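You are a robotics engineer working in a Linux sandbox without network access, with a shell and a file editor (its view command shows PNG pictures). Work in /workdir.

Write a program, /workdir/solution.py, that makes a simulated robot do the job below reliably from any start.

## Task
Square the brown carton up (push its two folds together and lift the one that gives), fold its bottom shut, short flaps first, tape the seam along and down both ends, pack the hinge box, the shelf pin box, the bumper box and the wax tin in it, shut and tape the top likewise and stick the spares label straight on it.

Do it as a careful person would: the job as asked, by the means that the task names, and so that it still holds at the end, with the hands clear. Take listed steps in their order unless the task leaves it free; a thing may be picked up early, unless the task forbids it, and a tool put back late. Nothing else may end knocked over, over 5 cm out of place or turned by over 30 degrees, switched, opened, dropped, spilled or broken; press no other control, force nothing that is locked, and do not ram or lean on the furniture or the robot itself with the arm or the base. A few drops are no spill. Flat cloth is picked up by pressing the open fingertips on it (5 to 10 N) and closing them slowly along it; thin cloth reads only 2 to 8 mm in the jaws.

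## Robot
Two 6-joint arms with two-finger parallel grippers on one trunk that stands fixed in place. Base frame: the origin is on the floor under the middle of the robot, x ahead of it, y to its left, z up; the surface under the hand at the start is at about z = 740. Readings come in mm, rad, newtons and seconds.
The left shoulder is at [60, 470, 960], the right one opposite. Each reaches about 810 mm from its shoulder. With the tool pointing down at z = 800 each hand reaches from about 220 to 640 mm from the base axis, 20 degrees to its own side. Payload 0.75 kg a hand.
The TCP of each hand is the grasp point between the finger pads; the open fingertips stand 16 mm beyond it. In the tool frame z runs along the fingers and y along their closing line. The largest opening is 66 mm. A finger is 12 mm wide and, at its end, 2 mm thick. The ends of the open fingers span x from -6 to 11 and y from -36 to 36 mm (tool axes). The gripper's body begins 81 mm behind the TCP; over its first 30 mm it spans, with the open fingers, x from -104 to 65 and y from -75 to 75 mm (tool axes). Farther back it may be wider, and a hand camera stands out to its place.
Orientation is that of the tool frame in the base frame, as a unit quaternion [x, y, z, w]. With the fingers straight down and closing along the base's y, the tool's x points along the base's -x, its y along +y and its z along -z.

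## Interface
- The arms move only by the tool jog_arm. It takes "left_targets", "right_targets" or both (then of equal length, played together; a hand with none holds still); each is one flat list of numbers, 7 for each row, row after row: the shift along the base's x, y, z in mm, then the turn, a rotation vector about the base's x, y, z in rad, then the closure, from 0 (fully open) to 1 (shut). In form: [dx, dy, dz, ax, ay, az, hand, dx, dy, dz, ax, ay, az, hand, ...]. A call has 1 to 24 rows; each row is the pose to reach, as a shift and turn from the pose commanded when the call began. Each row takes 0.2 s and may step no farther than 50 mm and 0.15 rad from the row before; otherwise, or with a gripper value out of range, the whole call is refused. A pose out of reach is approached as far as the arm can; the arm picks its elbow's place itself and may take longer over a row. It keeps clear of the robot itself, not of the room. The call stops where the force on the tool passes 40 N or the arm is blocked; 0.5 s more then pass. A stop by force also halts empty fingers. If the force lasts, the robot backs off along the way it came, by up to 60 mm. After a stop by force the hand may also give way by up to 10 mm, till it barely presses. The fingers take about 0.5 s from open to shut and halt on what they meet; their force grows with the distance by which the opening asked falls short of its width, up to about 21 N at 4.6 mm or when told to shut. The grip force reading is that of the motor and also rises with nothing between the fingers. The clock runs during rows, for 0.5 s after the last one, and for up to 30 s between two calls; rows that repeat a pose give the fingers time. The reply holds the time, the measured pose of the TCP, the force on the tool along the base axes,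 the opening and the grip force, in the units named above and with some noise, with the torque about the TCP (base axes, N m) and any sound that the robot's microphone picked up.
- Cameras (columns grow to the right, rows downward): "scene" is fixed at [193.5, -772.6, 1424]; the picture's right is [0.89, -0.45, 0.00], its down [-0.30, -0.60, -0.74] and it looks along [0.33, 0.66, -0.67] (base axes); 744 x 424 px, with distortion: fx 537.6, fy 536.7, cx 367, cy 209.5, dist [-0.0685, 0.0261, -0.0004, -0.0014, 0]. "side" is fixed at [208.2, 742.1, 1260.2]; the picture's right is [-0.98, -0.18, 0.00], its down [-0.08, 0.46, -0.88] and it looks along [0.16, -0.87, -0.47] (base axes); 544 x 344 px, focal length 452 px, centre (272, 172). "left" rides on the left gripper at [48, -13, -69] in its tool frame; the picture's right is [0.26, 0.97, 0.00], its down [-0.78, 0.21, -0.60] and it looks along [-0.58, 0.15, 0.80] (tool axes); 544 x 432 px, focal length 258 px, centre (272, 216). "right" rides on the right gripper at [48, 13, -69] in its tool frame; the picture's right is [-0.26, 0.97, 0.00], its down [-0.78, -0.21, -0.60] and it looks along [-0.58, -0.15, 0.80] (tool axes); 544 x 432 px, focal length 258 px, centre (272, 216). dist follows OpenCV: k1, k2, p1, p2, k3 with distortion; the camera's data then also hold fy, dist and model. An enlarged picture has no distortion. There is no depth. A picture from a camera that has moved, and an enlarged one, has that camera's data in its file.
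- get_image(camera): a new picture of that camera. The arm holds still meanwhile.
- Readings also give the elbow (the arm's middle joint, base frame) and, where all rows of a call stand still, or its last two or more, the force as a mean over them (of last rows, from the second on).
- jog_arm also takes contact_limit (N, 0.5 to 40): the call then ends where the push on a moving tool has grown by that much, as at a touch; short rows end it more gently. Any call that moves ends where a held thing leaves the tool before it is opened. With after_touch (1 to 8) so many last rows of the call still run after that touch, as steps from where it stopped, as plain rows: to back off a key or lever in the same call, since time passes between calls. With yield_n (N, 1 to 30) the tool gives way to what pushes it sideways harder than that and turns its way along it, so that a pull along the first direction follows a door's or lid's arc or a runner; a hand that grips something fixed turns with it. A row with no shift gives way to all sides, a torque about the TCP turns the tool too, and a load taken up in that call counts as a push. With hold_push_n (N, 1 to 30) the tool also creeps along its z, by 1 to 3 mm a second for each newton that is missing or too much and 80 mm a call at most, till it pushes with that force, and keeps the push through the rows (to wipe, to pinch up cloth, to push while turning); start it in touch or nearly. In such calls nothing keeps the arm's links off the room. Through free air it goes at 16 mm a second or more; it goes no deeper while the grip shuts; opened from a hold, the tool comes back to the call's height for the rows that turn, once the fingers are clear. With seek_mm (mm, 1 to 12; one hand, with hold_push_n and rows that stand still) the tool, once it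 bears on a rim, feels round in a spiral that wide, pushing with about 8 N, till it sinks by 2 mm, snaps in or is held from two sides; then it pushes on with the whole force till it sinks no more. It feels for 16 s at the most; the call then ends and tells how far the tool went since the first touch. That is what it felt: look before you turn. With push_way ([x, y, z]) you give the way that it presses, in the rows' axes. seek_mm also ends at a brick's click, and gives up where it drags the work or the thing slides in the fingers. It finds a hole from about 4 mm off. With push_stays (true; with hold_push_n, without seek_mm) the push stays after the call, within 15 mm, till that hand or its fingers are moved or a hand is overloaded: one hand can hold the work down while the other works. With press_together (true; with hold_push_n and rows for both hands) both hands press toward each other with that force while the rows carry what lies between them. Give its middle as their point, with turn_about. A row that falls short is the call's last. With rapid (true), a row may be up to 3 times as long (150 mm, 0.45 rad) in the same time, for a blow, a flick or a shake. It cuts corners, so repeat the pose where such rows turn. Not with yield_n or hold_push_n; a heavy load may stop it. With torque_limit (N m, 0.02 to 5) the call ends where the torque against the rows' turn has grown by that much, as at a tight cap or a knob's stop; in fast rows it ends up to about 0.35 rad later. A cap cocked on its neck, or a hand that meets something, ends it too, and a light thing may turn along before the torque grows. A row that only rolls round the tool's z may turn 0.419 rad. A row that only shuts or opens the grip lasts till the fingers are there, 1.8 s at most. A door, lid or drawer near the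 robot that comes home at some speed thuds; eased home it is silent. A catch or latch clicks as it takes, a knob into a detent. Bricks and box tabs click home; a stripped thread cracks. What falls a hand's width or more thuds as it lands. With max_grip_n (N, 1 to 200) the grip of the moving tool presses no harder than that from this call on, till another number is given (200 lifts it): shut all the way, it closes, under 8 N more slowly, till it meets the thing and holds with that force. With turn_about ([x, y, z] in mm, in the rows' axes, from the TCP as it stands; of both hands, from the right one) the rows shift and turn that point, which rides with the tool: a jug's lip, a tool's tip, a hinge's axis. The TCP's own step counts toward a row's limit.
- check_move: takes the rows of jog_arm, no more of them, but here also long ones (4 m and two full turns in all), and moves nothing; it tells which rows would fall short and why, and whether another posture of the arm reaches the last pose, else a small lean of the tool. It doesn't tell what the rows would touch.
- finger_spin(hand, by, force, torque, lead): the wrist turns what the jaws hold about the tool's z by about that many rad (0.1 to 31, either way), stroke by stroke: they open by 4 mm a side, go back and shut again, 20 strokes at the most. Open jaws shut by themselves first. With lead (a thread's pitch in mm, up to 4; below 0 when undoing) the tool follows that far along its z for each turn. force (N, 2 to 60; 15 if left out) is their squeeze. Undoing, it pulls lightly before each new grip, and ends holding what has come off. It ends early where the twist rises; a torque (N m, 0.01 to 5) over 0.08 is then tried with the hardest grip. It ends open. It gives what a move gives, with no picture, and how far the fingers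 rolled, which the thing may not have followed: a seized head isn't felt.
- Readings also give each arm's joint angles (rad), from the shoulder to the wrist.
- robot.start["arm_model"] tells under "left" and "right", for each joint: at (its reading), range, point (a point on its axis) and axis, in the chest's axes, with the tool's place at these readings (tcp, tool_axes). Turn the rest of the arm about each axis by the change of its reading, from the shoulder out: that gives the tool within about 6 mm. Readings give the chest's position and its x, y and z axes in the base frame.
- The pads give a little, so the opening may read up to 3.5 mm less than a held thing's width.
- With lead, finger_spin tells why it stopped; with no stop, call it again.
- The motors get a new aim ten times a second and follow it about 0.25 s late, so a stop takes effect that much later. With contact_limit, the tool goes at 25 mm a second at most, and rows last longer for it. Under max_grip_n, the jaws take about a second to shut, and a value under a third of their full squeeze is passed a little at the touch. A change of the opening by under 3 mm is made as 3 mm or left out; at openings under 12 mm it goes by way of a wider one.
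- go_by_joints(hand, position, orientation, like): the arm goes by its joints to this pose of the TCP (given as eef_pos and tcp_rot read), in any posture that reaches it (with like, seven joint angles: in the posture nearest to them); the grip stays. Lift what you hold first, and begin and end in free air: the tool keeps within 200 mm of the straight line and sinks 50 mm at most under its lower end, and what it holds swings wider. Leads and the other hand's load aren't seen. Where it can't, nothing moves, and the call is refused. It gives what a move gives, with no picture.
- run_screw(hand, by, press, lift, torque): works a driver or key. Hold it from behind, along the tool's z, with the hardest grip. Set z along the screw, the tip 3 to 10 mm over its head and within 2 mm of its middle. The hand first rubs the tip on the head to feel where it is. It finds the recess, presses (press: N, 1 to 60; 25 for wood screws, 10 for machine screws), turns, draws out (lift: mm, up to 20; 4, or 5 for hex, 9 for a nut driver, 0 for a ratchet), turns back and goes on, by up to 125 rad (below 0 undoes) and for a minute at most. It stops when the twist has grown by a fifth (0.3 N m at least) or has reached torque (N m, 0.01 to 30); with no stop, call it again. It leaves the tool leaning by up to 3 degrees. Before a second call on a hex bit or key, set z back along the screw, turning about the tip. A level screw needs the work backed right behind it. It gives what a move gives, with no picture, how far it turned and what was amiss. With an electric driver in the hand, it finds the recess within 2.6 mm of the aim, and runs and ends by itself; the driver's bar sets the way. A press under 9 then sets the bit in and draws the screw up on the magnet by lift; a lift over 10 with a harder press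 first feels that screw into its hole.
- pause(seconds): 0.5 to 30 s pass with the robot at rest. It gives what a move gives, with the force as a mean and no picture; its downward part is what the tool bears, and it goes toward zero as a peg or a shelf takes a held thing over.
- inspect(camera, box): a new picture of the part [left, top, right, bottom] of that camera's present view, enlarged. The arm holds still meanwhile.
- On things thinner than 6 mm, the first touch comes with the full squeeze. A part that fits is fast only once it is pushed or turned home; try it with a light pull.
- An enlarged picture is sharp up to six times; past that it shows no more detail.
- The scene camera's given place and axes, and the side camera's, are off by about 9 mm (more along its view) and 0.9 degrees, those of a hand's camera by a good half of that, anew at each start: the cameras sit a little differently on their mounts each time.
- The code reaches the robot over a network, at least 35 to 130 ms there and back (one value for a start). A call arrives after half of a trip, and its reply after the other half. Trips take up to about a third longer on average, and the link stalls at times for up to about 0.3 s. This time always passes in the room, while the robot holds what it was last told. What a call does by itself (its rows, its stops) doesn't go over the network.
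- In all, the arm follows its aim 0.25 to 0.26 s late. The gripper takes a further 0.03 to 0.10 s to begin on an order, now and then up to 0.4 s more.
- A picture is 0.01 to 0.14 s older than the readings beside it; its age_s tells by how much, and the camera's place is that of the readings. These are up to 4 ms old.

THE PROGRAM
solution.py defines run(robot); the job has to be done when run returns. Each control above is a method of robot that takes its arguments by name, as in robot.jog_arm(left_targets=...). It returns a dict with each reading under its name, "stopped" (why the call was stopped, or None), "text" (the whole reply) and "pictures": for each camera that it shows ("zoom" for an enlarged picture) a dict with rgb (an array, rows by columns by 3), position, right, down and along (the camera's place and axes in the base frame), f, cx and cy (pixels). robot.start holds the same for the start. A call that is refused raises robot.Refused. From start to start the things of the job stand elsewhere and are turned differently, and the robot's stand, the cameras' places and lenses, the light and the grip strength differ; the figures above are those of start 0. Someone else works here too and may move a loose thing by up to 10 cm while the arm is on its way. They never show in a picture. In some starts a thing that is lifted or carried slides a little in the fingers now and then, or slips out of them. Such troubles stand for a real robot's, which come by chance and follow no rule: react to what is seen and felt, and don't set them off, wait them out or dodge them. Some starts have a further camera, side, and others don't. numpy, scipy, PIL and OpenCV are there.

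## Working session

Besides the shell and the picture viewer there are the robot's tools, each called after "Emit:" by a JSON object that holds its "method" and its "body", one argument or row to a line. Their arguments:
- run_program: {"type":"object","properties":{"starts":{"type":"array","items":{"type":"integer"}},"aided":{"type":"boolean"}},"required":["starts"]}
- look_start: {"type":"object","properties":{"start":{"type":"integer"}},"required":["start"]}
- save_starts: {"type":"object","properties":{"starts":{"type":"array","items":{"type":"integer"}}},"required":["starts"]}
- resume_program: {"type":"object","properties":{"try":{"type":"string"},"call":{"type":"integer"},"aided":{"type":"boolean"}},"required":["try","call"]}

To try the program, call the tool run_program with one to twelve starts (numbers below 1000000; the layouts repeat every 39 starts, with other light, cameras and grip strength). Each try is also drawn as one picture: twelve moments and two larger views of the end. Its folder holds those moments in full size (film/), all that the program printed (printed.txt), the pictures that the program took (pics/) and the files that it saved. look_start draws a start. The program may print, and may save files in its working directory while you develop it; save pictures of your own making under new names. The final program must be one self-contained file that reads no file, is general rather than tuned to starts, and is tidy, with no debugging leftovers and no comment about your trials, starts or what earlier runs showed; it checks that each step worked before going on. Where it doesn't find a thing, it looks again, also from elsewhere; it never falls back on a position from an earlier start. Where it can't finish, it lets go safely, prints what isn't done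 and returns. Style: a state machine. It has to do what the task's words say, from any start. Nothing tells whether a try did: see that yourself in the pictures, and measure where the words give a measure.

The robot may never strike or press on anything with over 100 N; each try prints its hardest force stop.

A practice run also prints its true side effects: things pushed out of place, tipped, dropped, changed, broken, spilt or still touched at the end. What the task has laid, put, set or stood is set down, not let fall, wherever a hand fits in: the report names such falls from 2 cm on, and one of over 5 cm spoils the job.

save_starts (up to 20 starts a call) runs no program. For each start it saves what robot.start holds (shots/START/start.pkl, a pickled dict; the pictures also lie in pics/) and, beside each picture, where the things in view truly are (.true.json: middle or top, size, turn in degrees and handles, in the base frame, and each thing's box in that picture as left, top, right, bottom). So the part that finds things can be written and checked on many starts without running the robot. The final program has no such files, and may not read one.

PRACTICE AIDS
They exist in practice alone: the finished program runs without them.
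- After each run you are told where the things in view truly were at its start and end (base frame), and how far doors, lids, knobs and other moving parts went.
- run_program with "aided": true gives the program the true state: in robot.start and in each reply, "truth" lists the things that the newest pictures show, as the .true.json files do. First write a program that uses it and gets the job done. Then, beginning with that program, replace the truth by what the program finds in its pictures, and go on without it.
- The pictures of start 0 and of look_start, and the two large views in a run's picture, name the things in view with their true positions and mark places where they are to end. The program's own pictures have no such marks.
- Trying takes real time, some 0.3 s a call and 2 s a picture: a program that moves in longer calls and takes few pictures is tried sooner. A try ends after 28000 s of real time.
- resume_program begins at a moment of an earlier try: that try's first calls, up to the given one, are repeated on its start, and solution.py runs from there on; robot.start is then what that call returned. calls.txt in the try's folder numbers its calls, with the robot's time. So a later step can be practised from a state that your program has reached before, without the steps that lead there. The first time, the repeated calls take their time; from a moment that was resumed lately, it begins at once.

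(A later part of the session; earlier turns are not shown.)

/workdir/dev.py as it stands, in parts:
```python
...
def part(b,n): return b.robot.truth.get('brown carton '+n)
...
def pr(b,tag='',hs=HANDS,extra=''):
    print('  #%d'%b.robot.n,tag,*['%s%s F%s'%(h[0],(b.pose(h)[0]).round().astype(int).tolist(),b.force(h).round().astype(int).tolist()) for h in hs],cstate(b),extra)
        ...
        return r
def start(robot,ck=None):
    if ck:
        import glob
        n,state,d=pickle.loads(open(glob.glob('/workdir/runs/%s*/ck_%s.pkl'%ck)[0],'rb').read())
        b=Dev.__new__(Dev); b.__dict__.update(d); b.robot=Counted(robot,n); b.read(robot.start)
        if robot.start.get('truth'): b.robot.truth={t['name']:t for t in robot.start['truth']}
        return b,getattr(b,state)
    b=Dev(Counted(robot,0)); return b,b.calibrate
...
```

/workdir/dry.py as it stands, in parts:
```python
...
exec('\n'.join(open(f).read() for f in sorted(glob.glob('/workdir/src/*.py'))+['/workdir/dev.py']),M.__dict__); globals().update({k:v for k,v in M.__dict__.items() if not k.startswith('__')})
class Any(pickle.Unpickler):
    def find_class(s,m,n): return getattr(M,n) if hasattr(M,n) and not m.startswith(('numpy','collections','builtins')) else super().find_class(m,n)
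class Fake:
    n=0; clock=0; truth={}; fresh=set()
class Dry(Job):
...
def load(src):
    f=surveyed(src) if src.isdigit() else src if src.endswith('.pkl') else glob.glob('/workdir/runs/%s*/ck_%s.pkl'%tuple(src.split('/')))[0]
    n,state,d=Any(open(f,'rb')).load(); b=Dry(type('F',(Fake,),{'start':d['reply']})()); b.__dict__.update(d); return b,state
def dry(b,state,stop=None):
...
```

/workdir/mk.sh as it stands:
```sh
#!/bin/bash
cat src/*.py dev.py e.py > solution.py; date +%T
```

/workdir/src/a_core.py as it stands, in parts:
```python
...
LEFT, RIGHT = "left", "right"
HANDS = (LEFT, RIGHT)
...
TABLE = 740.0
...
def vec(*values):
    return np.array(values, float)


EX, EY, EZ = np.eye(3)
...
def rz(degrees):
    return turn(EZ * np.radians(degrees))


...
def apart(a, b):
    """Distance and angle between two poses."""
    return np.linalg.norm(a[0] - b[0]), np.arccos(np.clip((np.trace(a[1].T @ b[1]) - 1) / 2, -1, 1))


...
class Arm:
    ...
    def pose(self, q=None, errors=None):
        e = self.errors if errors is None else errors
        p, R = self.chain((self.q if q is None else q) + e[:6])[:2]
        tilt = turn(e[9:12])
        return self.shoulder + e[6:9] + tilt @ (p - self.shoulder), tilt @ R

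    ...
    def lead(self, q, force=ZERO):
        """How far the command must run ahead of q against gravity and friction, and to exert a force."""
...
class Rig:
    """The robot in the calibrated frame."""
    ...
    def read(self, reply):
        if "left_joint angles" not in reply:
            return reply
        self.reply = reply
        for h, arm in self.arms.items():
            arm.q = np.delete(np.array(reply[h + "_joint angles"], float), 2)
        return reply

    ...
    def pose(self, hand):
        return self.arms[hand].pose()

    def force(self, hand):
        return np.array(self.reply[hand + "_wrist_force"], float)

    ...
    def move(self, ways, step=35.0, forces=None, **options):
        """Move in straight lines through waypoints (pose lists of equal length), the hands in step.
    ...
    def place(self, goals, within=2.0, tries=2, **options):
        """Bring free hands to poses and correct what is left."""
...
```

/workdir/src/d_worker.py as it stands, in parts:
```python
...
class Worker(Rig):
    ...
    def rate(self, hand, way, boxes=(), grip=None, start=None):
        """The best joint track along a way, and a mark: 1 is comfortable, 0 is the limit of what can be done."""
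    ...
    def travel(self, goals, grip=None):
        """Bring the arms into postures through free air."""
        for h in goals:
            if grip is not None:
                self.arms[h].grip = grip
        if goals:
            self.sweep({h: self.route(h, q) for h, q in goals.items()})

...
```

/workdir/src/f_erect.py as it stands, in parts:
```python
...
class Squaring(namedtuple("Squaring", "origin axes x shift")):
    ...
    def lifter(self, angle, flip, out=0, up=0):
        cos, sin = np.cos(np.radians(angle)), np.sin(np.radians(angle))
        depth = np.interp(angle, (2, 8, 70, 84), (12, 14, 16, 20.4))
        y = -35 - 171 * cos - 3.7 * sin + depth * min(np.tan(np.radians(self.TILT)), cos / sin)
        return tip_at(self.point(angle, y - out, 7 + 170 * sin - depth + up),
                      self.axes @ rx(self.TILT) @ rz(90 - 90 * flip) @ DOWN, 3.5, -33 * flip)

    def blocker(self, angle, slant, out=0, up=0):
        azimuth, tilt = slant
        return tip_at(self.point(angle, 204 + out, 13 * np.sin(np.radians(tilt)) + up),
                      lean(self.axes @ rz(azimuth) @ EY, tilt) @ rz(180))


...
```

```bash
cd /workdir; for s in 1 7 9 17 31; do python3 dry.py $s; done 2>&1 | cut -c1-330
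```

```text
flat [361, -284, 0] err [ 0.7 -1.3] -0 | label [533, 42, -3] err [ 2.  -0.2] -3 | tape [374, -631, 10] err [ 0.2 -1.6] 0 | hinge [244, 8, 162] err [ 1.7 -2.4] 2 | wax [410, 29, 0] err [3.5 0.2] 0 | shelf [317, 145, 64] err [ 2.9 -0.8] 0 | bumper [394, 136, 87] err [ 3.9 -0.7] 0 189.0
===== 1
   lay_out t=0
     flat [ 361. -284.   -0.] move [0. 0. 0.] station [ 350. -150.]
   clear t=0
     transfer left wax tin [410.  29.   0.] -> [460. 185.   0.] 40
   clear t=22
     transfer left hinge box [244.   8. 162.] -> [250. 215. 180.] 40
   clear t=47
   drag t=47
   square t=60
     square 0.97 x -15 shift 30 flip 1 (0, 25)
   stand t=107
     stand right (10, 0, -1) 0.62
   fold_short t=139
flat [399, -187, 9] err [-2.5 -0.2] 0 | label [669, 158, -3] err [4.6 2.8] -2 | tape [508, -480, 26] err [-1.2  4.2] 1 | hinge [337, 128, 0] err [-0.8  1. ] 0 | wax [534, 312, 0] err [1.7 3.1] 0 | shelf [449, 183, 165] err [-0.3  1.1] 0 | bumper [433, 94, 98] err [-0.3  1.9] -1 269.0
===== 7
   lay_out t=0
     flat [ 399. -187.    9.] move [0. 0. 0.] station [ 379. -150.]
   clear t=0
     transfer left bumper box [433.  94.  98.] -> [355. 215.  90.] 40
   clear t=21
   drag t=21
   square t=30
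     square 0.98 x -15 shift 0 flip 1 (0, 25)
   stand t=76
     stand right (55, 0, 1) 0.65
   fold_short t=108
flat [371, -140, -2] err [3.8 1.6] 0 | label [611, 207, 9] err [7.2 4.4] -2 | tape [469, -423, 18] err [2.9 1.9] 0 | hinge [302, 153, 73] err [3.1 1.6] 0 | wax [433, 188, 0] err [5.7 2.8] 0 | shelf [346, 374, 47] err [2.5 2.6] 1 | bumper [441, 287, 170] err [3.6 2.4] 1 225.0
===== 9
   lay_out t=0
     flat [ 371. -140.   -2.] move [0. 0. 0.] station [ 350. -150.]
   clear t=0
     transfer left hinge box [302. 153.  73.] -> [295. 200.  90.] 40
   clear t=19
   drag t=19
   square t=30
     square 0.96 x -15 shift 0 flip 1 (0, 25)
   stand t=78
     stand right (55, -25, -1) 0.64
   fold_short t=112
flat [387, -220, -23] err [-2.4  0.6] 0 | label [629, 122, 27] err [-2.6  4.4] 0 | tape [452, -505, -2] err [-3.   1.6] 0 | hinge [373, 112, 97] err [-2.1  1. ] 0 | wax [498, 198, 0] err [0.6 0.6] 0 | shelf [285, 245, 88] err [-2.8  1.7] -0 | bumper [381, 279, 111] err [-2.8  1.1] 1 217.0
===== 17
   lay_out t=0
     flat [ 387. -220.  -23.] move [0. 0. 0.] station [ 350. -150.]
   clear t=0
     transfer left hinge box [373. 112.  97.] -> [370. 155.  90.] 40
   clear t=19
   drag t=19
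   square t=28
     square 0.97 x -15 shift 0 flip 1 (20, 25)
   stand t=74
     stand right (10, 0, -1) 0.64
   fold_short t=103
flat [485, -316, -3] err [ 0.4 -1.4] 0 | label [610, -1, -20] err [ 9.9 -5. ] -2 | tape [449, -580, -5] err [-1.8  0.9] 0 | hinge [322, 134, 171] err [1.2 0.6] 0 | wax [409, -56, 0] err [0.2 0.7] 0 | shelf [304, -141, 63] err [0.3 1.1] 0 | bumper [379, 35, 144] err [1.8 0.8] 0 217.0
===== 31
   lay_out t=0
     flat [ 485. -316.   -3.] move [-75.  30.   0.] station [ 350. -150.]
   clear t=0
     transfer left bumper box [379.  35. 144.] -> [430. 140. 180.] 40
   clear t=24
     transfer left wax tin [409. -56.   0.] -> [370. 215.   0.] 36
   clear t=46
     transfer left shelf pin box [ 304. -141.   63.] -> [265. 215.  30.] 40
   clear t=68
   drag t=68
     drag right (90, 0) 0.98
   drag t=89
   square t=98
     square 0.71 x -38 shift 60 flip 1 (20, 30)
   stand t=140
     stand right (10, 0, -1) 0.61
   fold_short t=173
```

Emit:
{"method": "run_program", "body": {
  "starts": [0],
  "aided": true
}}

```text
start 0: the program crashed; ended at 198 s after 91 calls; force stops 0; side effects: none; picture: runs/081_start0/film.png
truly, at the start (base frame, mm): brown carton middle [460.0, -98.0, 742.0], turned -90.0 degrees; hinge box middle [367.0, 90.0, 760.0], turned -70.0 degrees; brown carton inside top [415.0, -98.0, 828.0], turned -90.0 degrees; shelf pin box middle [328.0, 222.0, 755.0], turned 138.0 degrees; bumper box middle [453.0, 215.0, 752.0], turned 140.0 degrees; wax tin middle [465.0, 92.0, 757.0], turned -99.0 degrees; spares label middle [605.0, 142.0, 815.0], turned -90.0 degrees; brown carton back bottom flap middle [366.0, -268.0, 752.0], turned to 0.0 degrees (shut 90.0, open 0.0); brown carton front bottom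 flap middle [366.0, -98.0, 742.0], turned to 0.0 degrees (shut 90.0, open 0.0); brown carton back wall middle [460.0, -268.0, 752.0], turned to 178.0 degrees (shut 90.0, open 0.0); brown carton left bottom flap middle [370.0, -63.0, 749.0], turned to 0.0 degrees (shut 90.0, open 0.0); brown carton right bottom flap middle [370.0, -303.0, 745.0], turned to -0.0 degrees (shut 90.0, open 0.0); brown carton left wall middle [460.0, -63.0, 749.0], turned to 2.0 degrees (shut 90.0, open 0.0); brown carton right wall middle [460.0, -303.0, 745.0], turned to 2.0 degrees (shut 90.0, open 0.0); brown carton back top flap middle [554.0, -268.0, 752.0], turned to 0.0 degrees (shut 90.0, open 0.0); brown carton front top flap middle [554.0, -98.0, 742.0], turned to 0.0 degrees (shut 90.0, open 0.0)
truly, at the end (base frame, mm): brown carton middle [464.0, -94.0, 742.0], turned -90.0 degrees; hinge box middle [401.0, 150.0, 760.0], turned 150.0 degrees; brown carton inside top [419.0, -94.0, 828.0], turned -90.0 degrees; shelf pin box middle [328.0, 222.0, 755.0], turned 138.0 degrees; bumper box middle [453.0, 215.0, 752.0], turned 140.0 degrees; wax tin middle [474.0, 301.0, 757.0], turned -99.0 degrees; spares label middle [605.0, 142.0, 815.0], turned -90.0 degrees; brown carton right wall middle [464.0, -299.0, 745.0], turned to 2.0 degrees (shut 90.0, open 0.0); brown carton right bottom flap middle [374.0, -299.0, 745.0], turned to 0.3 degrees (shut 90.0, open 0.0); brown carton back wall middle [464.0, -264.0, 752.0], turned to 178.0 degrees (shut 90.0, open 0.0); brown carton left wall middle [464.0, -59.0, 749.0], turned to 2.0 degrees (shut 90.0, open 0.0); brown carton back bottom flap middle [370.0, -264.0, 752.0], turned to 0.0 degrees (shut 90.0, open 0.0); red tape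 gun middle [474.0, -529.0, 769.0], turned 10.0 degrees; brown carton left bottom flap middle [374.0, -59.0, 749.0], turned to -0.2 degrees (shut 90.0, open 0.0); brown carton right top flap middle [554.0, -299.0, 745.0], turned to 0.2 degrees (shut 90.0, open 0.0); brown carton left top flap middle [554.0, -58.0, 749.0], turned to -0.5 degrees (shut 90.0, open 0.0)
truly, parts that move: brown carton back bottom flap turns from 90 (shut) to 0 (open) degrees: 0 at the start, 0 to 0 on the way, 0 at the end; brown carton front bottom flap turns from 90 (shut) to 0 (open) degrees: 0 at the start, 0 to 0.5 on the way, 0.5 at the end; brown carton back wall turns from 90 (shut) to 0 (open) degrees: 178 at the start, 175.2 to 178 on the way, 178 at the end; brown carton left bottom flap turns from 90 (shut) to 0 (open) degrees: 0 at the start, -0.2 to 0 on the way, -0.2 at the end; brown carton right bottom flap turns from 90 (shut) to 0 (open) degrees: -0 at the start, -0 to 0.3 on the way, 0.3 at the end; brown carton left wall turns from 90 (shut) to 0 (open) degrees: 2 at the start, 2 to 4.8 on the way, 2 at the end; brown carton right wall turns from 90 (shut) to 0 (open) degrees: 2 at the start, 2 to 4.8 on the way, 2 at the end; brown carton back top flap turns from 90 (shut) to 0 (open) degrees: 0 at the start, -0.6 to 0 on the way, -0.6 at the end
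== #0 t=0 cpu 0 calibrate
== #47 t=88 cpu 19 survey
== #47 t=88 cpu 25 lay_out
   flat [463, -180, 0] err [3.1 3.3] 0 | label [632, 149, -2] err [1.4 6.9] -2 | tape [482, -526, 11] err [7.6 3.1] 1 | hinge [370, 91, 111] err [2.6 1.4] 1 | wax [470, 94, 0] err [4.9 2.2] 0 | shelf [329, 225, 138] err [0.6 2.6] 0 | bumper [454, 218, 140] err [0.6 3.5] -0 front 271.0
   station [ 381. -150.] bench [ 463.1 -179.7    0.4]
== #47 t=88 cpu 25 clear
  #49 confirm True wax [467, 96, 0] err [2.4 3.8] 0
== #62 t=132 cpu 25 clear
  #64 confirm True hinge [369, 93, 111] err [1.9 2.9] 1
== #76 t=154 cpu 26 clear
== #76 t=154 cpu 26 drag
== #79 t=159 cpu 27 square
  #81  l[473, 48, 762] F[-6, 4, 3] r[478, -361, 771] F[0, 0, 2] c[460, -183, 747] y0.0 lw=2 
  #82 STOP stopped in row 11 (left hand): the arm was blocked (hand on something outside); the commanded pose is now the measured one
  #82  l[474, 45, 755] F[-3, 3, 2] r[478, -351, 785] F[-2, -1, 1] c[460, -178, 757] y0.2 lw=5 
  #83  l[480, 147, 967] F[6, -5, 0] c[462, -178, 750] y1.0 
  #85  r[469, -138, 870] F[-6, -5, 0] c[464, -179, 747] y0.0 lw=2 
  #87  r[483, -289, 925] F[8, 3, 0] c[464, -179, 747] y0.0 
  #88  r[484, -306, 990] F[0, 0, -4] c[464, -179, 747] y0.0 lw=2 
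  #91 seen [ 467.7 -180.9    0.9] sh 2 [0. 0.] [0. 0.] | true c[464, -179, 747] y0.0 lw=2
Traceback (most recent call last):
  File "solution.py", line 1450, in run
    drive(*start(robot),stop=('fold_short',))
    ~~~~~^^^^^^^^^^^^^^^^^^^^^^^^^^^^^^^^^^^^
  File "solution.py", line 1446, in drive
    state=state()
  File "solution.py", line 1335, in square
    raise Failure("the carton does not stay square")
<run_path>.Failure: the carton does not stay square
```

```bash
cd /workdir; cat runs/076_start0/printed.txt | cut -c1-150; cat runs/067_start0/printed.txt | cut -c1-170 | head -30; cat idn.py lg.py | head -60; grep -rh "blocked" runs/*/printed.txt | cut -c1-200 | sort | uniq -c
```

```text
left 0.43 [ 0.8  0.6  2.2 -0.6 -1.1 -0.6] [ 0.6  0.8  1.7 -1.3 -1.2  1.4]
right 0.37 [ 0.1  0.4  2.5 -1.3 -1.3 -0.6] [-0.   0.7  2.1 -1.7 -1.5  1.2]
in l[324, 29, 874] F[-2, 12, 3] r[323, -251, 875] F[-3, -11, 5] C[267, -112, 876] y-91 t90 bBf=90 fBf=90 ftf=2 lBf=92 lw=92 rBf=97 
90 l[380, 12, 869] F[-5, 13, 1] r[380, -268, 873] F[-6, -9, 3] C[379, -130, 923] y-91 t179 bBf=90 fBf=90 lBf=92 lw=92 rBf=96 
down l[383, 12, 860] F[-6, 17, 9] r[382, -269, 861] F[-5, -12, 8] C[381, -131, 915] y-91 t180 bBf=90 fBf=90 lBf=92 lw=92 rBf=96 
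out l[380, 31, 853] F[5, -3, -4] r[385, -293, 857] F[-4, 1, 3] C[382, -133, 915] y-92 t180 bBf=90 fBf=90 lBf=92 lw=92 rBf=96 
[ 385. -130.  829.] [ 382.5 -130.   828.5]
left 0.36 [ 0.8  0.8  2.  -0.5 -1.2 -1.3] [ 0.6  0.9  1.7 -1.1 -1.1  0.7]
right 0.34 [-0.   0.7  2.4 -1.3 -1.5 -1.3] [-0.   0.7  2.  -1.6 -1.3  0.6]
in l[367, 15, 852] F[-3, 16, 21] r[356, -266, 847] F[1, -7, 1] C[381, -129, 916] y-92 t180 bBf=90 fBf=90 lBf=91 lw=92 rBf=96 
180 l[401, 16, 818] F[-6, 11, 5] r[402, -265, 832] F[-4, -6, 3] C[465, -128, 804] y-89 t92 bBf=90 fBf=90 lBf=91 lw=92 rBf=95 
down l[412, 16, 819] F[-3, 13, 17] r[404, -266, 816] F[-2, -5, 4] C[471, -128, 795] y-91 t90 bBf=90 fBf=90 lBf=91 lw=92 rBf=94 
out l[408, 39, 805] F[4, -5, 0] r[406, -293, 815] F[-1, 1, 0] C[473, -130, 792] y-92 t90 bBf=90 fBf=90 lBf=91 lw=92 rBf=94 
[ 385.  -130.   792.5] [ 386.  -123.5  792. ]
(array([ 386. , -123.5,  792. ]), array([[ 1.,  0.,  0.],
       [-0.,  1.,  0.],
       [ 0.,  0.,  1.]]))
anchor [  -1. -151.   43.] [5. 3. 0.] 21.9 [ 58. -18.  39.] [-4.  5. 23.] [352. -58. 946.] C[270, -114, 876
pre [   0. -145.  -63.] [  1.  -1. -10.] 21.9 [ 57. -18.  38.] [-2.  3. 23.] [351. -58. 946.] C[270, -114, 876
base [  -2. -145.  -52.] [ 1. -1. -9.] 21.9 [ 57. -18.  39.] [-1.  3. 23.] [351. -58. 946.] C[270, -114, 876
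    heard: rip
4 [  -1. -134.  -46.] [  2.  -6. -10.] 21.9 [ 57. -18.  37.] [-2.  3. 23.] [351. -58. 946.] C[268, -114, 876
    heard: rip
-30 [  -2. -134.  -31.] [  2.  -6. -10.] 21.9 [ 57. -20.  38.] [-2.  3. 22.] [351. -58. 946.] C[268, -114, 876
    heard: rip
-10 [  -1. -134.  -12.] [ 1. -5. -8.] 21.9 [ 58. -19.  37.] [-2.  4. 22.] [352. -59. 946.] C[267, -114, 876
over [   1. -114.   26.] [-4. -2. -9.] 21.9 [ 57. -19.  38.] [-1.  3. 22.] [350. -59. 946.] C[267, -114, 876
    heard: rip
1 [   3. -104.   10.] [-2. -3. -1.] 21.9 [ 57. -19.  37.] [-2.  2. 22.] [350. -59. 946.] C[267, -114, 876
    heard: rip, rip, rip
run [10. 10.  9.] [-2. -7.  3.] 21.9 [ 59. -19.  34.] [-1.  3. 23.] [350. -59. 946.] C[267, -114, 876
    heard: snap
up [ -2. -19. 133.] [-4. -2. -9.] 21.9 [ 59. -18.  33.] [-2.  1. 23.] [351. -60. 947.] C[266, -114, 876
off [   1. -202.  104.] [ 4.  2. -0.] 21.9 [ 61. -19.  34.] [ 5. -5. -1.] [354.   1. 996.] C[266, -114, 876
[537.0, -520.0, 873.0] 9.0 49 [ 1. -0. -2.] [ 495. -544.  915.]
[531.0, -520.0, 854.0] 9.0 39 [-1.  0.  2.] [ 484. -544.  888.]
[507.0, -523.0, 830.0] 9.0 26 [ 7. -1. -3.] [ 457. -549.  852.]
[490.0, -525.0, 804.0] 9.0 14 [ 1. -0.  1.] [ 439. -551.  815.]
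[479.0, -527.0, 772.0] 9.0 2 [2. 1. 0.] [ 429. -554.  769.]
[478.0, -529.0, 769.0] 9.0 0 [-1.  0.  1.] [ 427. -554.  768.]
[478.0, -529.0, 769.0] 9.0 0 [ 0. -1. -4.] [ 428. -557.  919.]
from lib0 import *
import sys
L=pickle.load(open(sys.argv[1],'rb'))
for h,pc,Rc,p,R,q,F,T,tag in L:
    qc=ik(h,pc,Rc,q); qm=ik(h,p,R,q)
    J=np.zeros((6,6)); p0,R0,_,_=fk(h,qm)
    for j in range(6):
        d=np.zeros(6);d[j]=1e-5; p1,R1,_,_=fk(h,qm+d); J[:3,j]=(p1-p0)/1e-2; J[3:,j]=rotv(R1@R0.T)/1e-5
    tau=-J.T@np.r_[F,T]
    print(pc,p-pc,F,'dq',np.round((qc-qm)*1000).astype(int),'tau',np.round(tau,1).tolist())
# lg.py RUN hand [from to]: calibrated poses of a run's replies
import sys,glob,pickle
exec(open('src/a_core.py').read())
np.set_printoptions(precision=3,suppress=True,linewidth=200)
R=pickle.load(open(glob.glob('runs/%s*/**/log.pkl'%sys.argv[1],recursive=True)[0],'rb')); h=sys.argv[2]
a=Arm(h); a.errors=pickle.load(open('cal/0.pkl','rb'))[h]
for i,r in list(enumerate(R))[int(sys.argv[3]):int(sys.argv[4])]:
    q=np.delete(r[h+'_joint angles'],2); print(i,r['clock'],a.pose(q)[0].round(),q,r[h+'_wrist_force'],r[h+'_opening'],(r['stopped'] or '')[:40])
      1   #82 STOP stopped in row 11 (left hand): the arm was blocked (hand on something outside); the commanded pose is now the measured one
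      1 2 2.0 0 | 8 2.0 0 | 6 2.0 1 | 10 2.0 2 | 13 2.0 2 | 16 2.0 2 | 20 2.0 2 | 22 2.0 3 | STOP stopped in row 3 (right hand): the arm was blocked (hand on something outside); the comman
      1 STOP stopped in row 10 (right hand): the arm was blocked (hand on something outside); the commanded pose is now the
      1 STOP stopped in row 3 (left hand): the arm was blocked (hand on something outside); the commanded pose is now the m
      1 STOP stopped in row 3 (right hand): the arm was blocked (hand on something outside); the comman
      1 STOP stopped in row 4 (left hand): the arm was blocked (hand on something outside); the command
      1 STOP stopped in row 4 (right hand): the arm was blocked (hand on something outside); the comman
      2 STOP stopped in row 6 (right hand): the arm was blocked; the commanded pose is now the measured
```

```bash
cd /workdir; grep -l "blocked" runs/*/printed.txt; for n in 015 016 017; do echo "== $n";  sed -n '/^def run/,$p' runs/${n}_start0/solution.py | head -40; cut -c1-260 runs/${n}_start0/printed.txt | head -24; done; grep -A14 "^def nudge" runs/019_start0/solution.py
```

```text
runs/015_start0/printed.txt
runs/016_start0/printed.txt
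runs/017_start0/printed.txt
runs/018_start0/printed.txt
runs/040_start0/printed.txt
runs/045_start0/printed.txt
runs/081_start0/printed.txt
== 015
def run(robot):
    b=Bot(robot)
    R={'left':RX(-12)@RZ(90)@DOWN,'right':RX(10)@RZ(-90)@DOWN}
    b.play({'left':b.path('left',[(V(460,45,860),R['left'],0.2)]),'right':b.path('right',[(V(460,-410,860),R['right'],0.2)])})
    for i in range(2): b.play({'left':b.path('left',[(V(460,40,775),R['left'],0.2)]),'right':b.path('right',[(V(460,-406,775),R['right'],0.2)])})
    P={}
    for h in ('left','right'):
        r=b.go(h,b.p(h)-V(0,0,50),step=5,contact_limit=5); P[h]=b.p(h)+V(0,0,1); P[h][0]=460
    brief(b,'touch')
    P['left'][1]=31
    def step(dF,dR=V(0,0,0),free=True):
        d={}
        for h,s in (('left',-1),('right',1)):
            e=P[h]-b.p(h)
            if h=='right': e[1]=0; e=e+dR; P[h]=P[h]+dR
            dp,dw=comp(h,b.q(h),V(0,s*dF,0))
            d[h]=(dp+0.8*e,dw+0.8*rotv(R[h]@b.R(h).T))
        nudge(b,d,2,2); brief(b,f'dF{dF}')
    step(0,V(0,12,0)); step(0)
    for i in range(5): step(5)
    b.pic('left');b.pic('right')
    for i in range(4): step(0,V(0,1,8))
STOP stopped in row 6 (left hand): the force on the tool changed by as much as was asked; the commanded pose now lies on the row's line, as far along as the tool got
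STOP stopped in row 6 (right hand): the force on the tool changed by as much as was asked; the commanded pose now lies on the row's line, as far along as the tool got
touch L [461.   40.  758.3] [-2.2  2.9  0.2] R [ 460.2 -406.   758.5] [ 0.2  0.9 -0.1] w 2.0 ([460.0, -98.0, 742.0], -90.0, 0)
dF0 L [463.  36. 762.] [-7.6  8.2  1.3] R [ 459.3 -400.6  758.3] [ 2.2 -1.5 -0.8] w 2.0 ([460.0, -96.0, 742.0], -90.0, 0)
dF0 L [463.8  35.3 759.8] [-8.2 10.3  3.8] R [ 459.6 -400.7  758.2] [ 4.1 -1.8  0.2] w 2.0 ([460.0, -97.0, 742.0], -90.0, 0)
dF5 L [463.6  34.2 759.5] [0.4 9.2 6.3] R [ 460.5 -401.2  758.5] [ 5.4 -7.  -2.1] w 2.0 ([460.0, -97.0, 742.0], -90.0, 0)
dF5 L [463.4  33.9 759.4] [-6.3 23.7  6.2] R [ 459.1 -401.5  758.8] [ -0.2 -14.4  -2.2] w 2.0 ([460.0, -97.0, 742.0], -90.0, 0)
dF5 L [463.6  32.6 759.5] [-9.2 33.1  7.7] R [ 461.1 -402.3  760.1] [  0.1 -20.4  -2.4] w 2.0 ([461.0, -98.0, 742.0], -90.0, 0)
STOP stopped in row 4 (left hand): the arm was blocked (hand on something outside); the command
dF5 L [463.6  32.6 760.1] [-1.8  1.9  2.3] R [ 462.8 -402.7  760.8] [ 0.8 -1.2 -0.8] w 2.2 ([461.0, -99.0, 742.0], -89.0, 0)
dF5 L [463.2  32.5 758.3] [ 7.8 -1.8  1.3] R [ 462.2 -402.9  760.6] [ 2.8 -5.4  0. ] w 2.0 ([461.0, -99.0, 742.0], -89.0, 0)
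dF0 L [461.2  32.  758.3] [ 9.2 -1.9  1.8] R [ 458.4 -403.3  760.8] [ 5.5 -6.  -3.1] w 2.0 ([457.0, -100.0, 742.0], -89.0, 0)
dF0 L [460.8  32.1 758.3] [ 7.2 -0.1  0.4] R [ 458.3 -402.9  771.5] [ 5.2 -6.2 -4. ] w 2.0 ([456.0, -100.0, 745.0], -89.0, 2)
dF0 L [460.5  31.8 758.3] [ 7.9 -0.9 -0.7] R [ 457.8 -402.8  779.6] [ 0.4 -5.6 -3.3] w 2.0 ([456.0, -100.0, 747.0], -89.0, 3)
dF0 L [459.3  31.1 758.2] [ 9.4 -2.9  0. ] R [ 458.3 -402.9  787.5] [ 0.5 -6.  -4.3] w 2.0 ([456.0, -101.0, 750.0], -89.0, 4)
== 016
def run(robot):
    b=Bot(robot,{'left':.2,'right':.2})
    R={'left':RX(-12)@RZ(90)@DOWN,'right':RX(10)@RZ(-90)@DOWN}
    P={h:b.p(h) for h in R}
    def step(dF,dR=V(0,0,0),dFl=None):
        d={}
        for h,s in (('left',-1),('right',1)):
            e=P[h]-b.p(h)
            if h=='right': e[1]=0; e=e+dR; P[h]=P[h]+dR
            dp,dw=comp(h,b.q(h),V(0,s*dF,0) if (h=='right' or dFl is None) else dFl)
            if h=='left': e[2]=0
            d[h]=(dp+0.8*e,dw+0.8*rotv(R[h]@b.R(h).T))
        nudge(b,d,2,2); brief(b,f'dF{dF}')
    step(0,V(0,0,25),V(0,0,-12)); step(0,V(0,2,25),V(0,0,0))
    for i in range(10):
        step(2.5,dFl=V(0,-1.7,0))
        if b.th('brown carton right wall')['now']>5: break
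    b.pic('side')
dF0 L [463.8  33.9 759.2] [ 2.   8.2 16.3] R [ 456.9 -401.2  774.9] [ 1.8 -5.9 -3.6] w 2.0 ([459.0, -98.0, 746.0], -90.0, 2)
dF0 L [463.8  33.9 759.2] [ 1.1  7.5 15.9] R [ 459.7 -398.3  801.6] [ 1.  -6.4 -4.4] w 2.0 ([460.0, -97.0, 754.0], -90.0, 6)
dF2.5 L [463.8  33.7 759.1] [ 6.2  6.  15. ] R [ 462.1 -397.5  807.5] [ 2.1 -8.7 -3.4] w 2.0 ([461.0, -97.0, 756.0], -89.0, 7)
dF2.5 L [463.8  33.7 759.1] [ 7.2  7.6 15.2] R [ 463.1 -397.2  809.8] [ -0.2 -10.5  -2.3] w 2.0 ([461.0, -97.0, 757.0], -89.0, 7)
dF2.5 L [463.6  33.7 759.1] [-0.3 16.1 13.6] R [ 462.9 -397.2  810.2] [  2.4 -13.2  -1.3] w 2.0 ([461.0, -97.0, 757.0], -89.0, 7)
dF2.5 L [463.7  33.6 759.1] [-4.7 21.2 14.5] R [ 462.8 -397.2  810.3] [  2.8 -18.1  -0.4] w 2.0 ([461.0, -97.0, 757.0], -89.0, 7)
dF2.5 L [463.6  33.6 759.1] [-5.1 22.8 14.4] R [ 461.9 -397.3  810.4] [  2.1 -19.8   2.3] w 2.0 ([461.0, -97.0, 757.0], -89.0, 7)
dF2.5 L [463.5  33.6 759. ] [ 2.7 17.9 15.3] R [ 461.9 -397.2  810.5] [ -3.5 -22.9   1.8] w 2.0 ([461.0, -97.0, 757.0], -89.0, 7)
STOP stopped in row 3 (right hand): the arm was blocked (hand on something outside); the comman
dF2.5 L [463.5  34.2 759.9] [-4.8  4.7  1.5] R [ 462.4 -396.9  810.3] [ 0.5 -0.3 -1.2] w 2.0 ([461.0, -97.0, 757.0], -89.0, 7)
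dF2.5 L [463.7  34.2 759.9] [-0.7  3.3  1.4] R [ 462.4 -396.8  810.4] [ 1.9 -2.3  0.4] w 2.0 ([461.0, -97.0, 757.0], -89.0, 7)
dF2.5 L [464.4  34.2 758.3] [ 8.3 -4.   2.5] R [ 461.8 -396.9  809.4] [ 2.5 -4.4  0.7] w 2.1 ([461.0, -97.0, 757.0], -89.0, 7)
dF2.5 L [463.6  34.7 758.2] [-2.   7.8  0.8] R [ 460.1 -396.6  809.5] [-1.9 -7.2  0.8] w 2.1 ([459.0, -96.0, 757.0], -90.0, 7)
== 017
def run(robot):
    b=Bot(robot,{'left':.2,'right':.2})
    def trial(tl,tr,lift):
        R={'left':RX(-tl)@RZ(90)@DOWN,'right':RX(tr)@RZ(-90)@DOWN}
        c=b.th('brown carton')['centre']
        T={'left':V(c[0],c[1]+130,742)-R['left']@V(7,0,16),'right':V(c[0],c[1]-300,742)-R['right']@V(7,0,16)}
        for dz in (30,16,16): b.play({h:b.path(h,[(T[h]+V(0,0,dz),R[h],0.2)]) for h in R})
        P={}
        for h in R:
            r=b.up(robot.jog_arm(**{h+'_targets':sum([[0,0,-4*i,0,0,0,.2] for i in range(1,12)],[])},contact_limit=5)); P[h]=V(T[h][0],T[h][1],b.p(h)[2]+1)
        P['left'][1]-=8
        def step(dF,dR=V(0,0,0),dFl=None):
            d={}
            for h,s in (('left',-1),('right',1)):
                e=P[h]-b.p(h)
                if h=='right': e[1]=0; e=e+dR; P[h]=P[h]+dR
                dp,dw=comp(h,b.q(h),V(0,s*dF,0) if (h=='right' or dFl is None) else dFl)
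                if h=='left' and dFl is not None: e[2]=0
                d[h]=(dp+0.8*e,dw+0.8*rotv(R[h]@b.R(h).T))
            r=nudge(b,d,2,2)
            print(round(-b.F('right')[1]),b.th('brown carton right wall')['now'],b.th('brown carton')['tilt'],end=' | ')
            return r['stopped'] or b.th('brown carton right wall')['now']>4
        step(0,V(0,14,0)); step(5); step(0,V(0,0,lift),V(0,0,-10))
        for i in range(7):
            if step(3,dFl=V(0,-2,0)): break
        print(); brief(b,f'{tl} {tr}')
        if b.th('brown carton right wall')['now']>4: return True
        b.pic('right')
        nudge(b,{'right':(V(0,0,-lift),V(0,0,0))})
        b.play({h:b.path(h,[(b.p(h)+V(0,s*20,5),R[h],0.2)]) for h,s in(('left',1),('right',-1))})
        b.play({h:b.path(h,[(T[h]+V(0,0,40),R[h],0.2)]) for h in R})
    for tl,tr in ((25,-8),(14,4),(30,30)):
        if trial(tl,tr,18): break
2 2.0 2 | 9 2.0 2 | 6 2.0 1 | 10 2.0 1 | 12 2.0 1 | 17 2.0 1 | 21 2.0 1 | STOP stopped in row 3 (left hand): the force on the tool passed its limit at 48 N (the readings
0 2.0 2 | 
25 -8 L [462.8  40.4 760.1] [-2.9  2.2  3.2] R [ 460.7 -393.5  781.7] [ 1.  -0.2 -0.2] w 2.0 ([461.0, -96.0, 746.0], -91.0, 2)
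2 2.0 0 | 8 2.0 0 | 6 2.0 1 | 10 2.0 2 | 13 2.0 2 | 16 2.0 2 | 20 2.0 2 | 22 2.0 3 | STOP stopped in row 3 (right hand): the arm was blocked (hand on something outside); the comman
0 2.0 0 | 
14 4 L [463.8  36.4 763.5] [-3.3  4.6  1.3] R [ 463.3 -397.6  777.5] [ 0.1 -0.1  0.3] w 2.0 ([463.0, -95.0, 742.0], -90.0, 0)
2 2.0 0 | 5 2.0 0 | 5 2.0 1 | 8 2.0 2 | 12 2.0 2 | 15 2.0 2 | 17 7.7 0 | 
30 30 L [461.7  39.1 765.3] [ 1.3 10.6 11.3] R [ 464.5 -396.8  780.5] [  0.1 -16.9  -2.8] w 7.7 ([463.0, -92.0, 742.0], -89.0, 0)
def nudge(b,d,n=1,hold=1,**kw):
    a={}
    n=max([n]+[int(np.ceil(max(np.linalg.norm(dp)/40,np.linalg.norm(dw)/.12))) for dp,dw in d.values()])
    for h,(dp,dw) in d.items():
        rows=[]
        for i in list(range(1,n+1))+[n]*hold: rows+=[*(dp*i/n),*(dw*i/n),b.g[h]]
        a[h+'_targets']=[float(x) for x in rows]
    r=b.up(b.r.jog_arm(**a,**kw))
    if r['stopped']: print('STOP',r['stopped'][:90])
    return r
def brief(b,tag=''):
    t=b.th('brown carton right wall') or b.th('brown carton left wall'); c=b.th('brown carton')
    print(tag,'L',b.p('left'),b.F('left'),'R',b.p('right'),b.F('right'),'w',t and t['now'],c and (c['centre'],c['yaw'],c['tilt']))
def run(robot):
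    b=Bot(robot,{'left':.2,'right':.2})
```

```bash
cd /workdir; cat > t.py <<'E'
import sys; sys.argv=['x']
exec(open('dry.py').read())
b,state=load('081/79')
import types
orig=Rig.follow
def follow(s,tracks,forces=None,**o):
    if forces and len(tracks)==2:
        for i in range(16):
            out=[]
            for h in HANDS:
                a=s.arms[h]; q=tracks[h][i]; l=a.lead(q,forces[h][i]); d=apart(a.pose(q),a.pose(q+l))
                out.append('%s p%s F%s lead%s %.0fmm %.2frad'%(h[0],a.pose(q)[0].round(),forces[h][i].round(),(l*1000).round(),*d))
            print(i+1,*out)
    return Dry.follow(s,tracks,forces,**o)
b.follow=types.MethodType(follow,b)
dry(b,state,'stand')
E
python3 t.py | cut -c1-250; cut -c1-200 runs/040_start0/printed.txt runs/045_start0/printed.txt | grep -B2 -A1 blocked
```

```text
   square t=0
     square 0.68 x 10 shift 60 flip 1 (0, 25)
1 l p[473.  47. 756.] F[ 0.  0. -2.] lead[ -4. -29.   0.   4.  -2.   4.] 18mm 0.03rad r p[ 479. -360.  766.] F[ 0.  0. -1.] lead[ 4. -9.  0.  5. -2. -4.] 5mm 0.01rad
2 l p[473.  47. 756.] F[ 0.  0. -5.] lead[ -4. -25.   2.   2.  -1.   4.] 15mm 0.02rad r p[ 479. -360.  766.] F[ 0.  0. -2.] lead[ 4. -7.  1.  5. -3. -4.] 4mm 0.01rad
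3 l p[473.  44. 756.] F[ 0. -1. -5.] lead[  2. -26.   1.   3.  -2.   4.] 16mm 0.02rad r p[ 479. -357.  766.] F[-0.  1. -2.] lead[10. -8.  1.  6. -2. -4.] 6mm 0.01rad
4 l p[473.  41. 756.] F[ 0. -2. -5.] lead[  9. -26.   1.   5.  -2.   4.] 17mm 0.03rad r p[ 479. -354.  766.] F[-0.  2. -2.] lead[17. -8.  1.  8. -2. -4.] 9mm 0.02rad
5 l p[473.  41. 756.] F[ 0. -5. -8.] lead[ 28. -23.   1.   8.  -3.   4.] 22mm 0.03rad r p[ 479. -354.  766.] F[-0.  5. -2.] lead[36. -8.  0. 14. -0. -4.] 18mm 0.03rad
6 l p[473.  41. 756.] F[  0.  -8. -10.] lead[ 47. -20.   2.  10.  -4.   4.] 32mm 0.04rad r p[ 479. -354.  766.] F[-0.  8. -1.] lead[55. -9. -0. 20.  1. -4.] 27mm 0.05rad
7 l p[473.  41. 756.] F[  0. -14. -10.] lead[ 85. -22.  -1.  20.  -7.   4.] 55mm 0.08rad r p[ 479. -353.  774.] F[-0. 14. -0.] lead[ 94. -10.  -1.  31.   3.  -4.] 45mm 0.08rad
8 l p[473.  41. 756.] F[  0. -20. -10.] lead[124. -24.  -5.  30. -10.   4.] 79mm 0.11rad r p[ 479. -352.  782.] F[-0. 20.  0.] lead[132. -10.  -2.  44.   6.  -4.] 63mm 0.11rad
9 l p[473.  41. 756.] F[  0. -20. -10.] lead[124. -24.  -5.  30. -10.   4.] 79mm 0.11rad r p[ 479. -351.  789.] F[-0. 20.  0.] lead[132. -10.  -3.  44.   5.  -4.] 64mm 0.11rad
10 l p[473.  41. 756.] F[  0. -20. -10.] lead[124. -24.  -5.  30. -10.   4.] 79mm 0.11rad r p[ 479. -350.  796.] F[-0. 20.  0.] lead[132. -10.  -3.  45.   5.  -4.] 64mm 0.11rad
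11 l p[473.  41. 756.] F[  0. -20. -10.] lead[124. -24.  -5.  30. -10.   4.] 79mm 0.11rad r p[ 479. -348.  804.] F[-0. 20.  0.] lead[132. -10.  -3.  46.   4.  -4.] 64mm 0.11rad
12 l p[473.  41. 756.] F[  0. -20. -10.] lead[124. -24.  -5.  30. -10.   4.] 79mm 0.11rad r p[ 479. -346.  811.] F[-0. 20.  0.] lead[132. -10.  -3.  46.   4.  -4.] 64mm 0.11rad
13 l p[473.  41. 756.] F[  0. -18.  -9.] lead[112. -25.  -5.  28. -10.   4.] 72mm 0.10rad r p[ 479. -343.  819.] F[-0. 18.  0.] lead[121. -10.  -3.  44.   3.  -4.] 59mm 0.10rad
14 l p[473.  41. 756.] F[  0. -16.  -8.] lead[101. -26.  -4.  26.  -9.   4.] 66mm 0.09rad r p[ 479. -340.  827.] F[-0. 16.  0.] lead[110. -10.  -3.  41.   2.  -4.] 54mm 0.10rad
15 l p[473.  41. 756.] F[  0. -15.  -7.] lead[ 90. -27.  -4.  24.  -8.   4.] 59mm 0.08rad r p[ 479. -336.  835.] F[-0. 15.  0.] lead[ 98. -10.  -3.  37.   1.  -4.] 49mm 0.09rad
16 l p[473.  41. 756.] F[  0. -13.  -6.] lead[ 79. -28.  -4.  22.  -8.   4.] 53mm 0.07rad r p[ 479. -332.  843.] F[-0. 13.  0.] lead[ 87. -10.  -3.  34.  -0.  -4.] 44mm 0.08rad
STOP stopped in row 6 (right hand): the arm was blocked; the commanded pose is now the measured
qmove failed [ 1.2  1.2  0.1 -0.6  1.9  2. ] [ 1.2  0.6  1.4 -0.6  1.1  2.4]
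--
STOP stopped in row 2 (right hand): the force on the tool passed its limit at 40 N (the reading
qmove failed [ 0.6  1.2  0.1 -2.6 -1.5 -0.3] [ 0.6  0.8  1.1 -2.6 -0.8 -0.2]
STOP stopped in row 6 (right hand): the arm was blocked; the commanded pose is now the measured
qmove failed [ 0.6  0.9  0.1 -2.8 -1.8 -0.7] [ 0.6  0.2  1.4 -2.8 -1.1 -0.9]
--
45 l[273, -115, 1013] F[-19, 15, 7] r[450, -142, 1006] F[24, -6, 8] C[272, -120, 876] y-94 t90 bBf=9 fBf=7 ftf=2 lBf=77 lw=90 rBf=72 
60 l[267, -125, 1008] F[-26, 18, 12] r[450, -147, 1006] F[28, -8, 15] C[269, -120, 876] y-96 t90 bBf=9 fBf=7 ftf=2 lBf=77 lw=90 rBf=73 
STOP stopped in row 3 (left hand): the arm was blocked (hand on something outside); the commanded pose is now the m
75 l[260, -131, 1001] F[2, -3, 0] r[453, -151, 1002] F[-6, -3, -1] C[269, -117, 876] y-102 t90 bBf=6 fBf=6 lBf=77 lw=90 rBf=73 
STOP stopped in row 10 (right hand): the arm was blocked (hand on something outside); the commanded pose is now the
90 l[264, -130, 1000] F[-3, 1, 0] r[462, -152, 992] F[2, 0, 2] C[275, -116, 877] y-102 t90 bBf=8 btf=2 fBf=8 lBf=77 lw=90 rBf=73 
```

```bash
cd /workdir; cat > e.py <<'E'
def run(robot):
    b,_=start(robot,('081',79)); b.now=''
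    F,Y=b.flat.pose(); along=Y[:,1]
    def trial(slant,tilt,lift,x=0,upL=0,down=10):
        P=type('S',(Squaring,),{'TILT':tilt})(F,Y,x,0)
        L=lambda out=0,up=0:P.blocker(0,slant,out,up+upL); R=lambda out=0,up=0:P.lifter(2,1,out,up)
        b.arms[LEFT].grip,b.arms[RIGHT].grip=1,0
        G={LEFT:b.rate(LEFT,[L(8,30),L()])[1][0],RIGHT:b.rate(RIGHT,[R(8,30),R()])[1][0]}
        b.travel(G); b.place({LEFT:L(8,6),RIGHT:R(6,6)})
        fs=lambda f0,f1,d0=down:{LEFT:[-f0*along-d0*EZ,-f1*along-down*EZ],RIGHT:[f0*along,f1*along]}
        b.move({LEFT:[L(8)],RIGHT:[R(6)]},5,fs(0,0,0))
        b.move({LEFT:[L()],RIGHT:[R()]},3,fs(0,6)); print('trial',slant,tilt,lift,upL,down); pr(b,'in')
        f0=6
        for f in (8,10,12,14,16,18,20,22):
            st=b.move({LEFT:[L()],RIGHT:[R(0,lift)]},5,fs(f0,f),rest=2); f0=f
            w=(part(b,'left wall') if 'brown carton left wall' in b.robot.fresh else part(b,'right wall'))['now']
            print('   ',f,'w',w,'tilt',b.robot.truth['brown carton']['tilt'],*['%s%s F%s e%d'%(h[0],b.pose(h)[0].round(),b.force(h).round(),1000*(b.arms[h].command-b.arms[h].q)[0]) for h in HANDS])
            if st or w>4: break
        if not st: b.move({LEFT:[L()],RIGHT:[R(0,2)]},3,fs(f0,0))
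        b.move({LEFT:[L(15,10),L(15,40)],RIGHT:[R(15,10),R(15,40)]},15); pr(b,'out')
        t=b.robot.truth['brown carton']; return t
    for args in (((0,25),18,16),((0,25),8,16),((0,25),28,16),((0,14),18,16)):
        t=trial(*args); a=np.radians(t['yaw']); F=vec(*t['centre'][:2],TABLE)+85*vec(np.cos(a),np.sin(a),0)+vec(3,3,0); Y=rz(t['yaw']+90); along=Y[:,1]
E
./mk.sh
```

```text
10:25:22
```

Emit:
{"method": "resume_program", "body": {
  "try": "081_start0",
  "call": 79,
  "aided": true
}}

```text
start 0: the program crashed; ended at 159 s after 0 calls; force stops 0; side effects: none; picture: runs/082_start0/film.png
truly, at the start (base frame, mm): brown carton middle [460.0, -98.0, 742.0], turned -90.0 degrees; hinge box middle [367.0, 90.0, 760.0], turned -70.0 degrees; brown carton inside top [415.0, -98.0, 828.0], turned -90.0 degrees; shelf pin box middle [328.0, 222.0, 755.0], turned 138.0 degrees; bumper box middle [453.0, 215.0, 752.0], turned 140.0 degrees; wax tin middle [465.0, 92.0, 757.0], turned -99.0 degrees; spares label middle [605.0, 142.0, 815.0], turned -90.0 degrees; brown carton back bottom flap middle [366.0, -268.0, 752.0], turned to 0.0 degrees (shut 90.0, open 0.0); brown carton front bottom flap middle [366.0, -98.0, 742.0], turned to 0.0 degrees (shut 90.0, open 0.0); brown carton back wall middle [460.0, -268.0, 752.0], turned to 178.0 degrees (shut 90.0, open 0.0); brown carton left bottom flap middle [370.0, -63.0, 749.0], turned to 0.0 degrees (shut 90.0, open 0.0); brown carton right bottom flap middle [370.0, -303.0, 745.0], turned to -0.0 degrees (shut 90.0, open 0.0); brown carton left wall middle [460.0, -63.0, 749.0], turned to 2.0 degrees (shut 90.0, open 0.0); brown carton right wall middle [460.0, -303.0, 745.0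], turned to 2.0 degrees (shut 90.0, open 0.0); brown carton back top flap middle [554.0, -268.0, 752.0], turned to 0.0 degrees (shut 90.0, open 0.0); brown carton front top flap middle [554.0, -98.0, 742.0], turned to 0.0 degrees (shut 90.0, open 0.0)
truly, at the end (base frame, mm): brown carton middle [460.0, -98.0, 742.0], turned -90.0 degrees; hinge box middle [401.0, 150.0, 760.0], turned 150.0 degrees; brown carton inside top [415.0, -98.0, 828.0], turned -90.0 degrees; shelf pin box middle [328.0, 222.0, 755.0], turned 138.0 degrees; bumper box middle [453.0, 215.0, 752.0], turned 140.0 degrees; wax tin middle [474.0, 301.0, 757.0], turned -99.0 degrees; spares label middle [605.0, 142.0, 815.0], turned -90.0 degrees; brown carton left wall middle [460.0, -63.0, 749.0], turned to 2.0 degrees (shut 90.0, open 0.0); brown carton left bottom flap middle [370.0, -63.0, 749.0], turned to 0.0 degrees (shut 90.0, open 0.0); brown carton right wall middle [460.0, -303.0, 745.0], turned to 2.0 degrees (shut 90.0, open 0.0); brown carton back wall middle [460.0, -268.0, 752.0], turned to 178.0 degrees (shut 90.0, open 0.0); brown carton right bottom flap middle [370.0, -303.0, 745.0], turned to -0.0 degrees (shut 90.0, open 0.0); brown carton back bottom flap middle [366.0, -268.0, 752.0], turned to 0.0 degrees (shut 90.0, open 0.0); brown carton front bottom flap middle [366.0, -98.0, 742.0], turned to 0.0 degrees (shut 90.0, open 0.0); brown carton left top flap middle [550.0, -63.0, 749.0], turned to 0.0 degrees (shut 90.0, open 0.0); brown carton right top flap middle [550.0, -303.0, 745.0], turned to -0.0 degrees (shut 90.0, open 0.0)
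truly, parts that move: brown carton back bottom flap turns from 90 (shut) to 0 (open) degrees: 0 at the start, 0 to 0 on the way, 0 at the end; brown carton front bottom flap turns from 90 (shut) to 0 (open) degrees: 0 at the start, 0 to 0 on the way, 0 at the end; brown carton back wall turns from 90 (shut) to 0 (open) degrees: 178 at the start, 178 to 178 on the way, 178 at the end; brown carton left bottom flap turns from 90 (shut) to 0 (open) degrees: 0 at the start, 0 to 0 on the way, 0 at the end; brown carton right bottom flap turns from 90 (shut) to 0 (open) degrees: -0 at the start, -0 to -0 on the way, -0 at the end; brown carton left wall turns from 90 (shut) to 0 (open) degrees: 2 at the start, 2 to 2 on the way, 2 at the end; brown carton right wall turns from 90 (shut) to 0 (open) degrees: 2 at the start, 2 to 2 on the way, 2 at the end; brown carton back top flap turns from 90 (shut) to 0 (open) degrees: 0 at the start, 0 to 0 on the way, 0 at the end
Traceback (most recent call last):
  File "solution.py", line 1449, in run
    b,_=start(robot,('081',79)); b.now=''
        ~~~~~^^^^^^^^^^^^^^^^^^
  File "solution.py", line 1429, in start
    n,state,d=pickle.loads(open(glob.glob('/workdir/runs/%s*/ck_%s.pkl'%ck)[0],'rb').read())
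              ~~~~~~~~~~~~^^^^^^^^^^^^^^^^^^^^^^^^^^^^^^^^^^^^^^^^^^^^^^^^^^^^^^^^^^^^^^^^^^
ModuleNotFoundError: No module named '<run_path>'
```

```bash
cd /workdir; python3 - <<'E'
def sub(f,a,b,n=1):
    s=open(f).read(); assert s.count(a)>=1,(f,a); open(f,'w').write(s.replace(a,b,n))
sub('dev.py',"""pickle.loads(open(glob.glob('/workdir/runs/%s*/ck_%s.pkl'%ck)[0],'rb').read())""","""Any(open(glob.glob('/workdir/runs/%s*/ck_%s.pkl'%ck)[0],'rb')).load()""")
sub('dev.py',"def start(robot","""class Any(pickle.Unpickler):
    def find_class(s,m,n): return globals()[n] if m in('<run_path>','solution') else super().find_class(m,n)
def start(robot""")
s=open('dry.py').read(); i=s.index('class Any'); j=s.index('class Fake'); open('dry.py','w').write(s[:i]+s[j:])
E
cat > sub.py <<'E'
def sub(f,a,b,n=1):
    f=f if '.' in f else __import__('glob').glob('/workdir/src/%s*.py'%f)[0]
    s=open(f).read(); assert s.count(a)>=1,(f,a); assert n!=1 or s.count(a)==1,('many',f,a); open(f,'w').write(s.replace(a,b))
E
./mk.sh
```

```text
10:28:03
```

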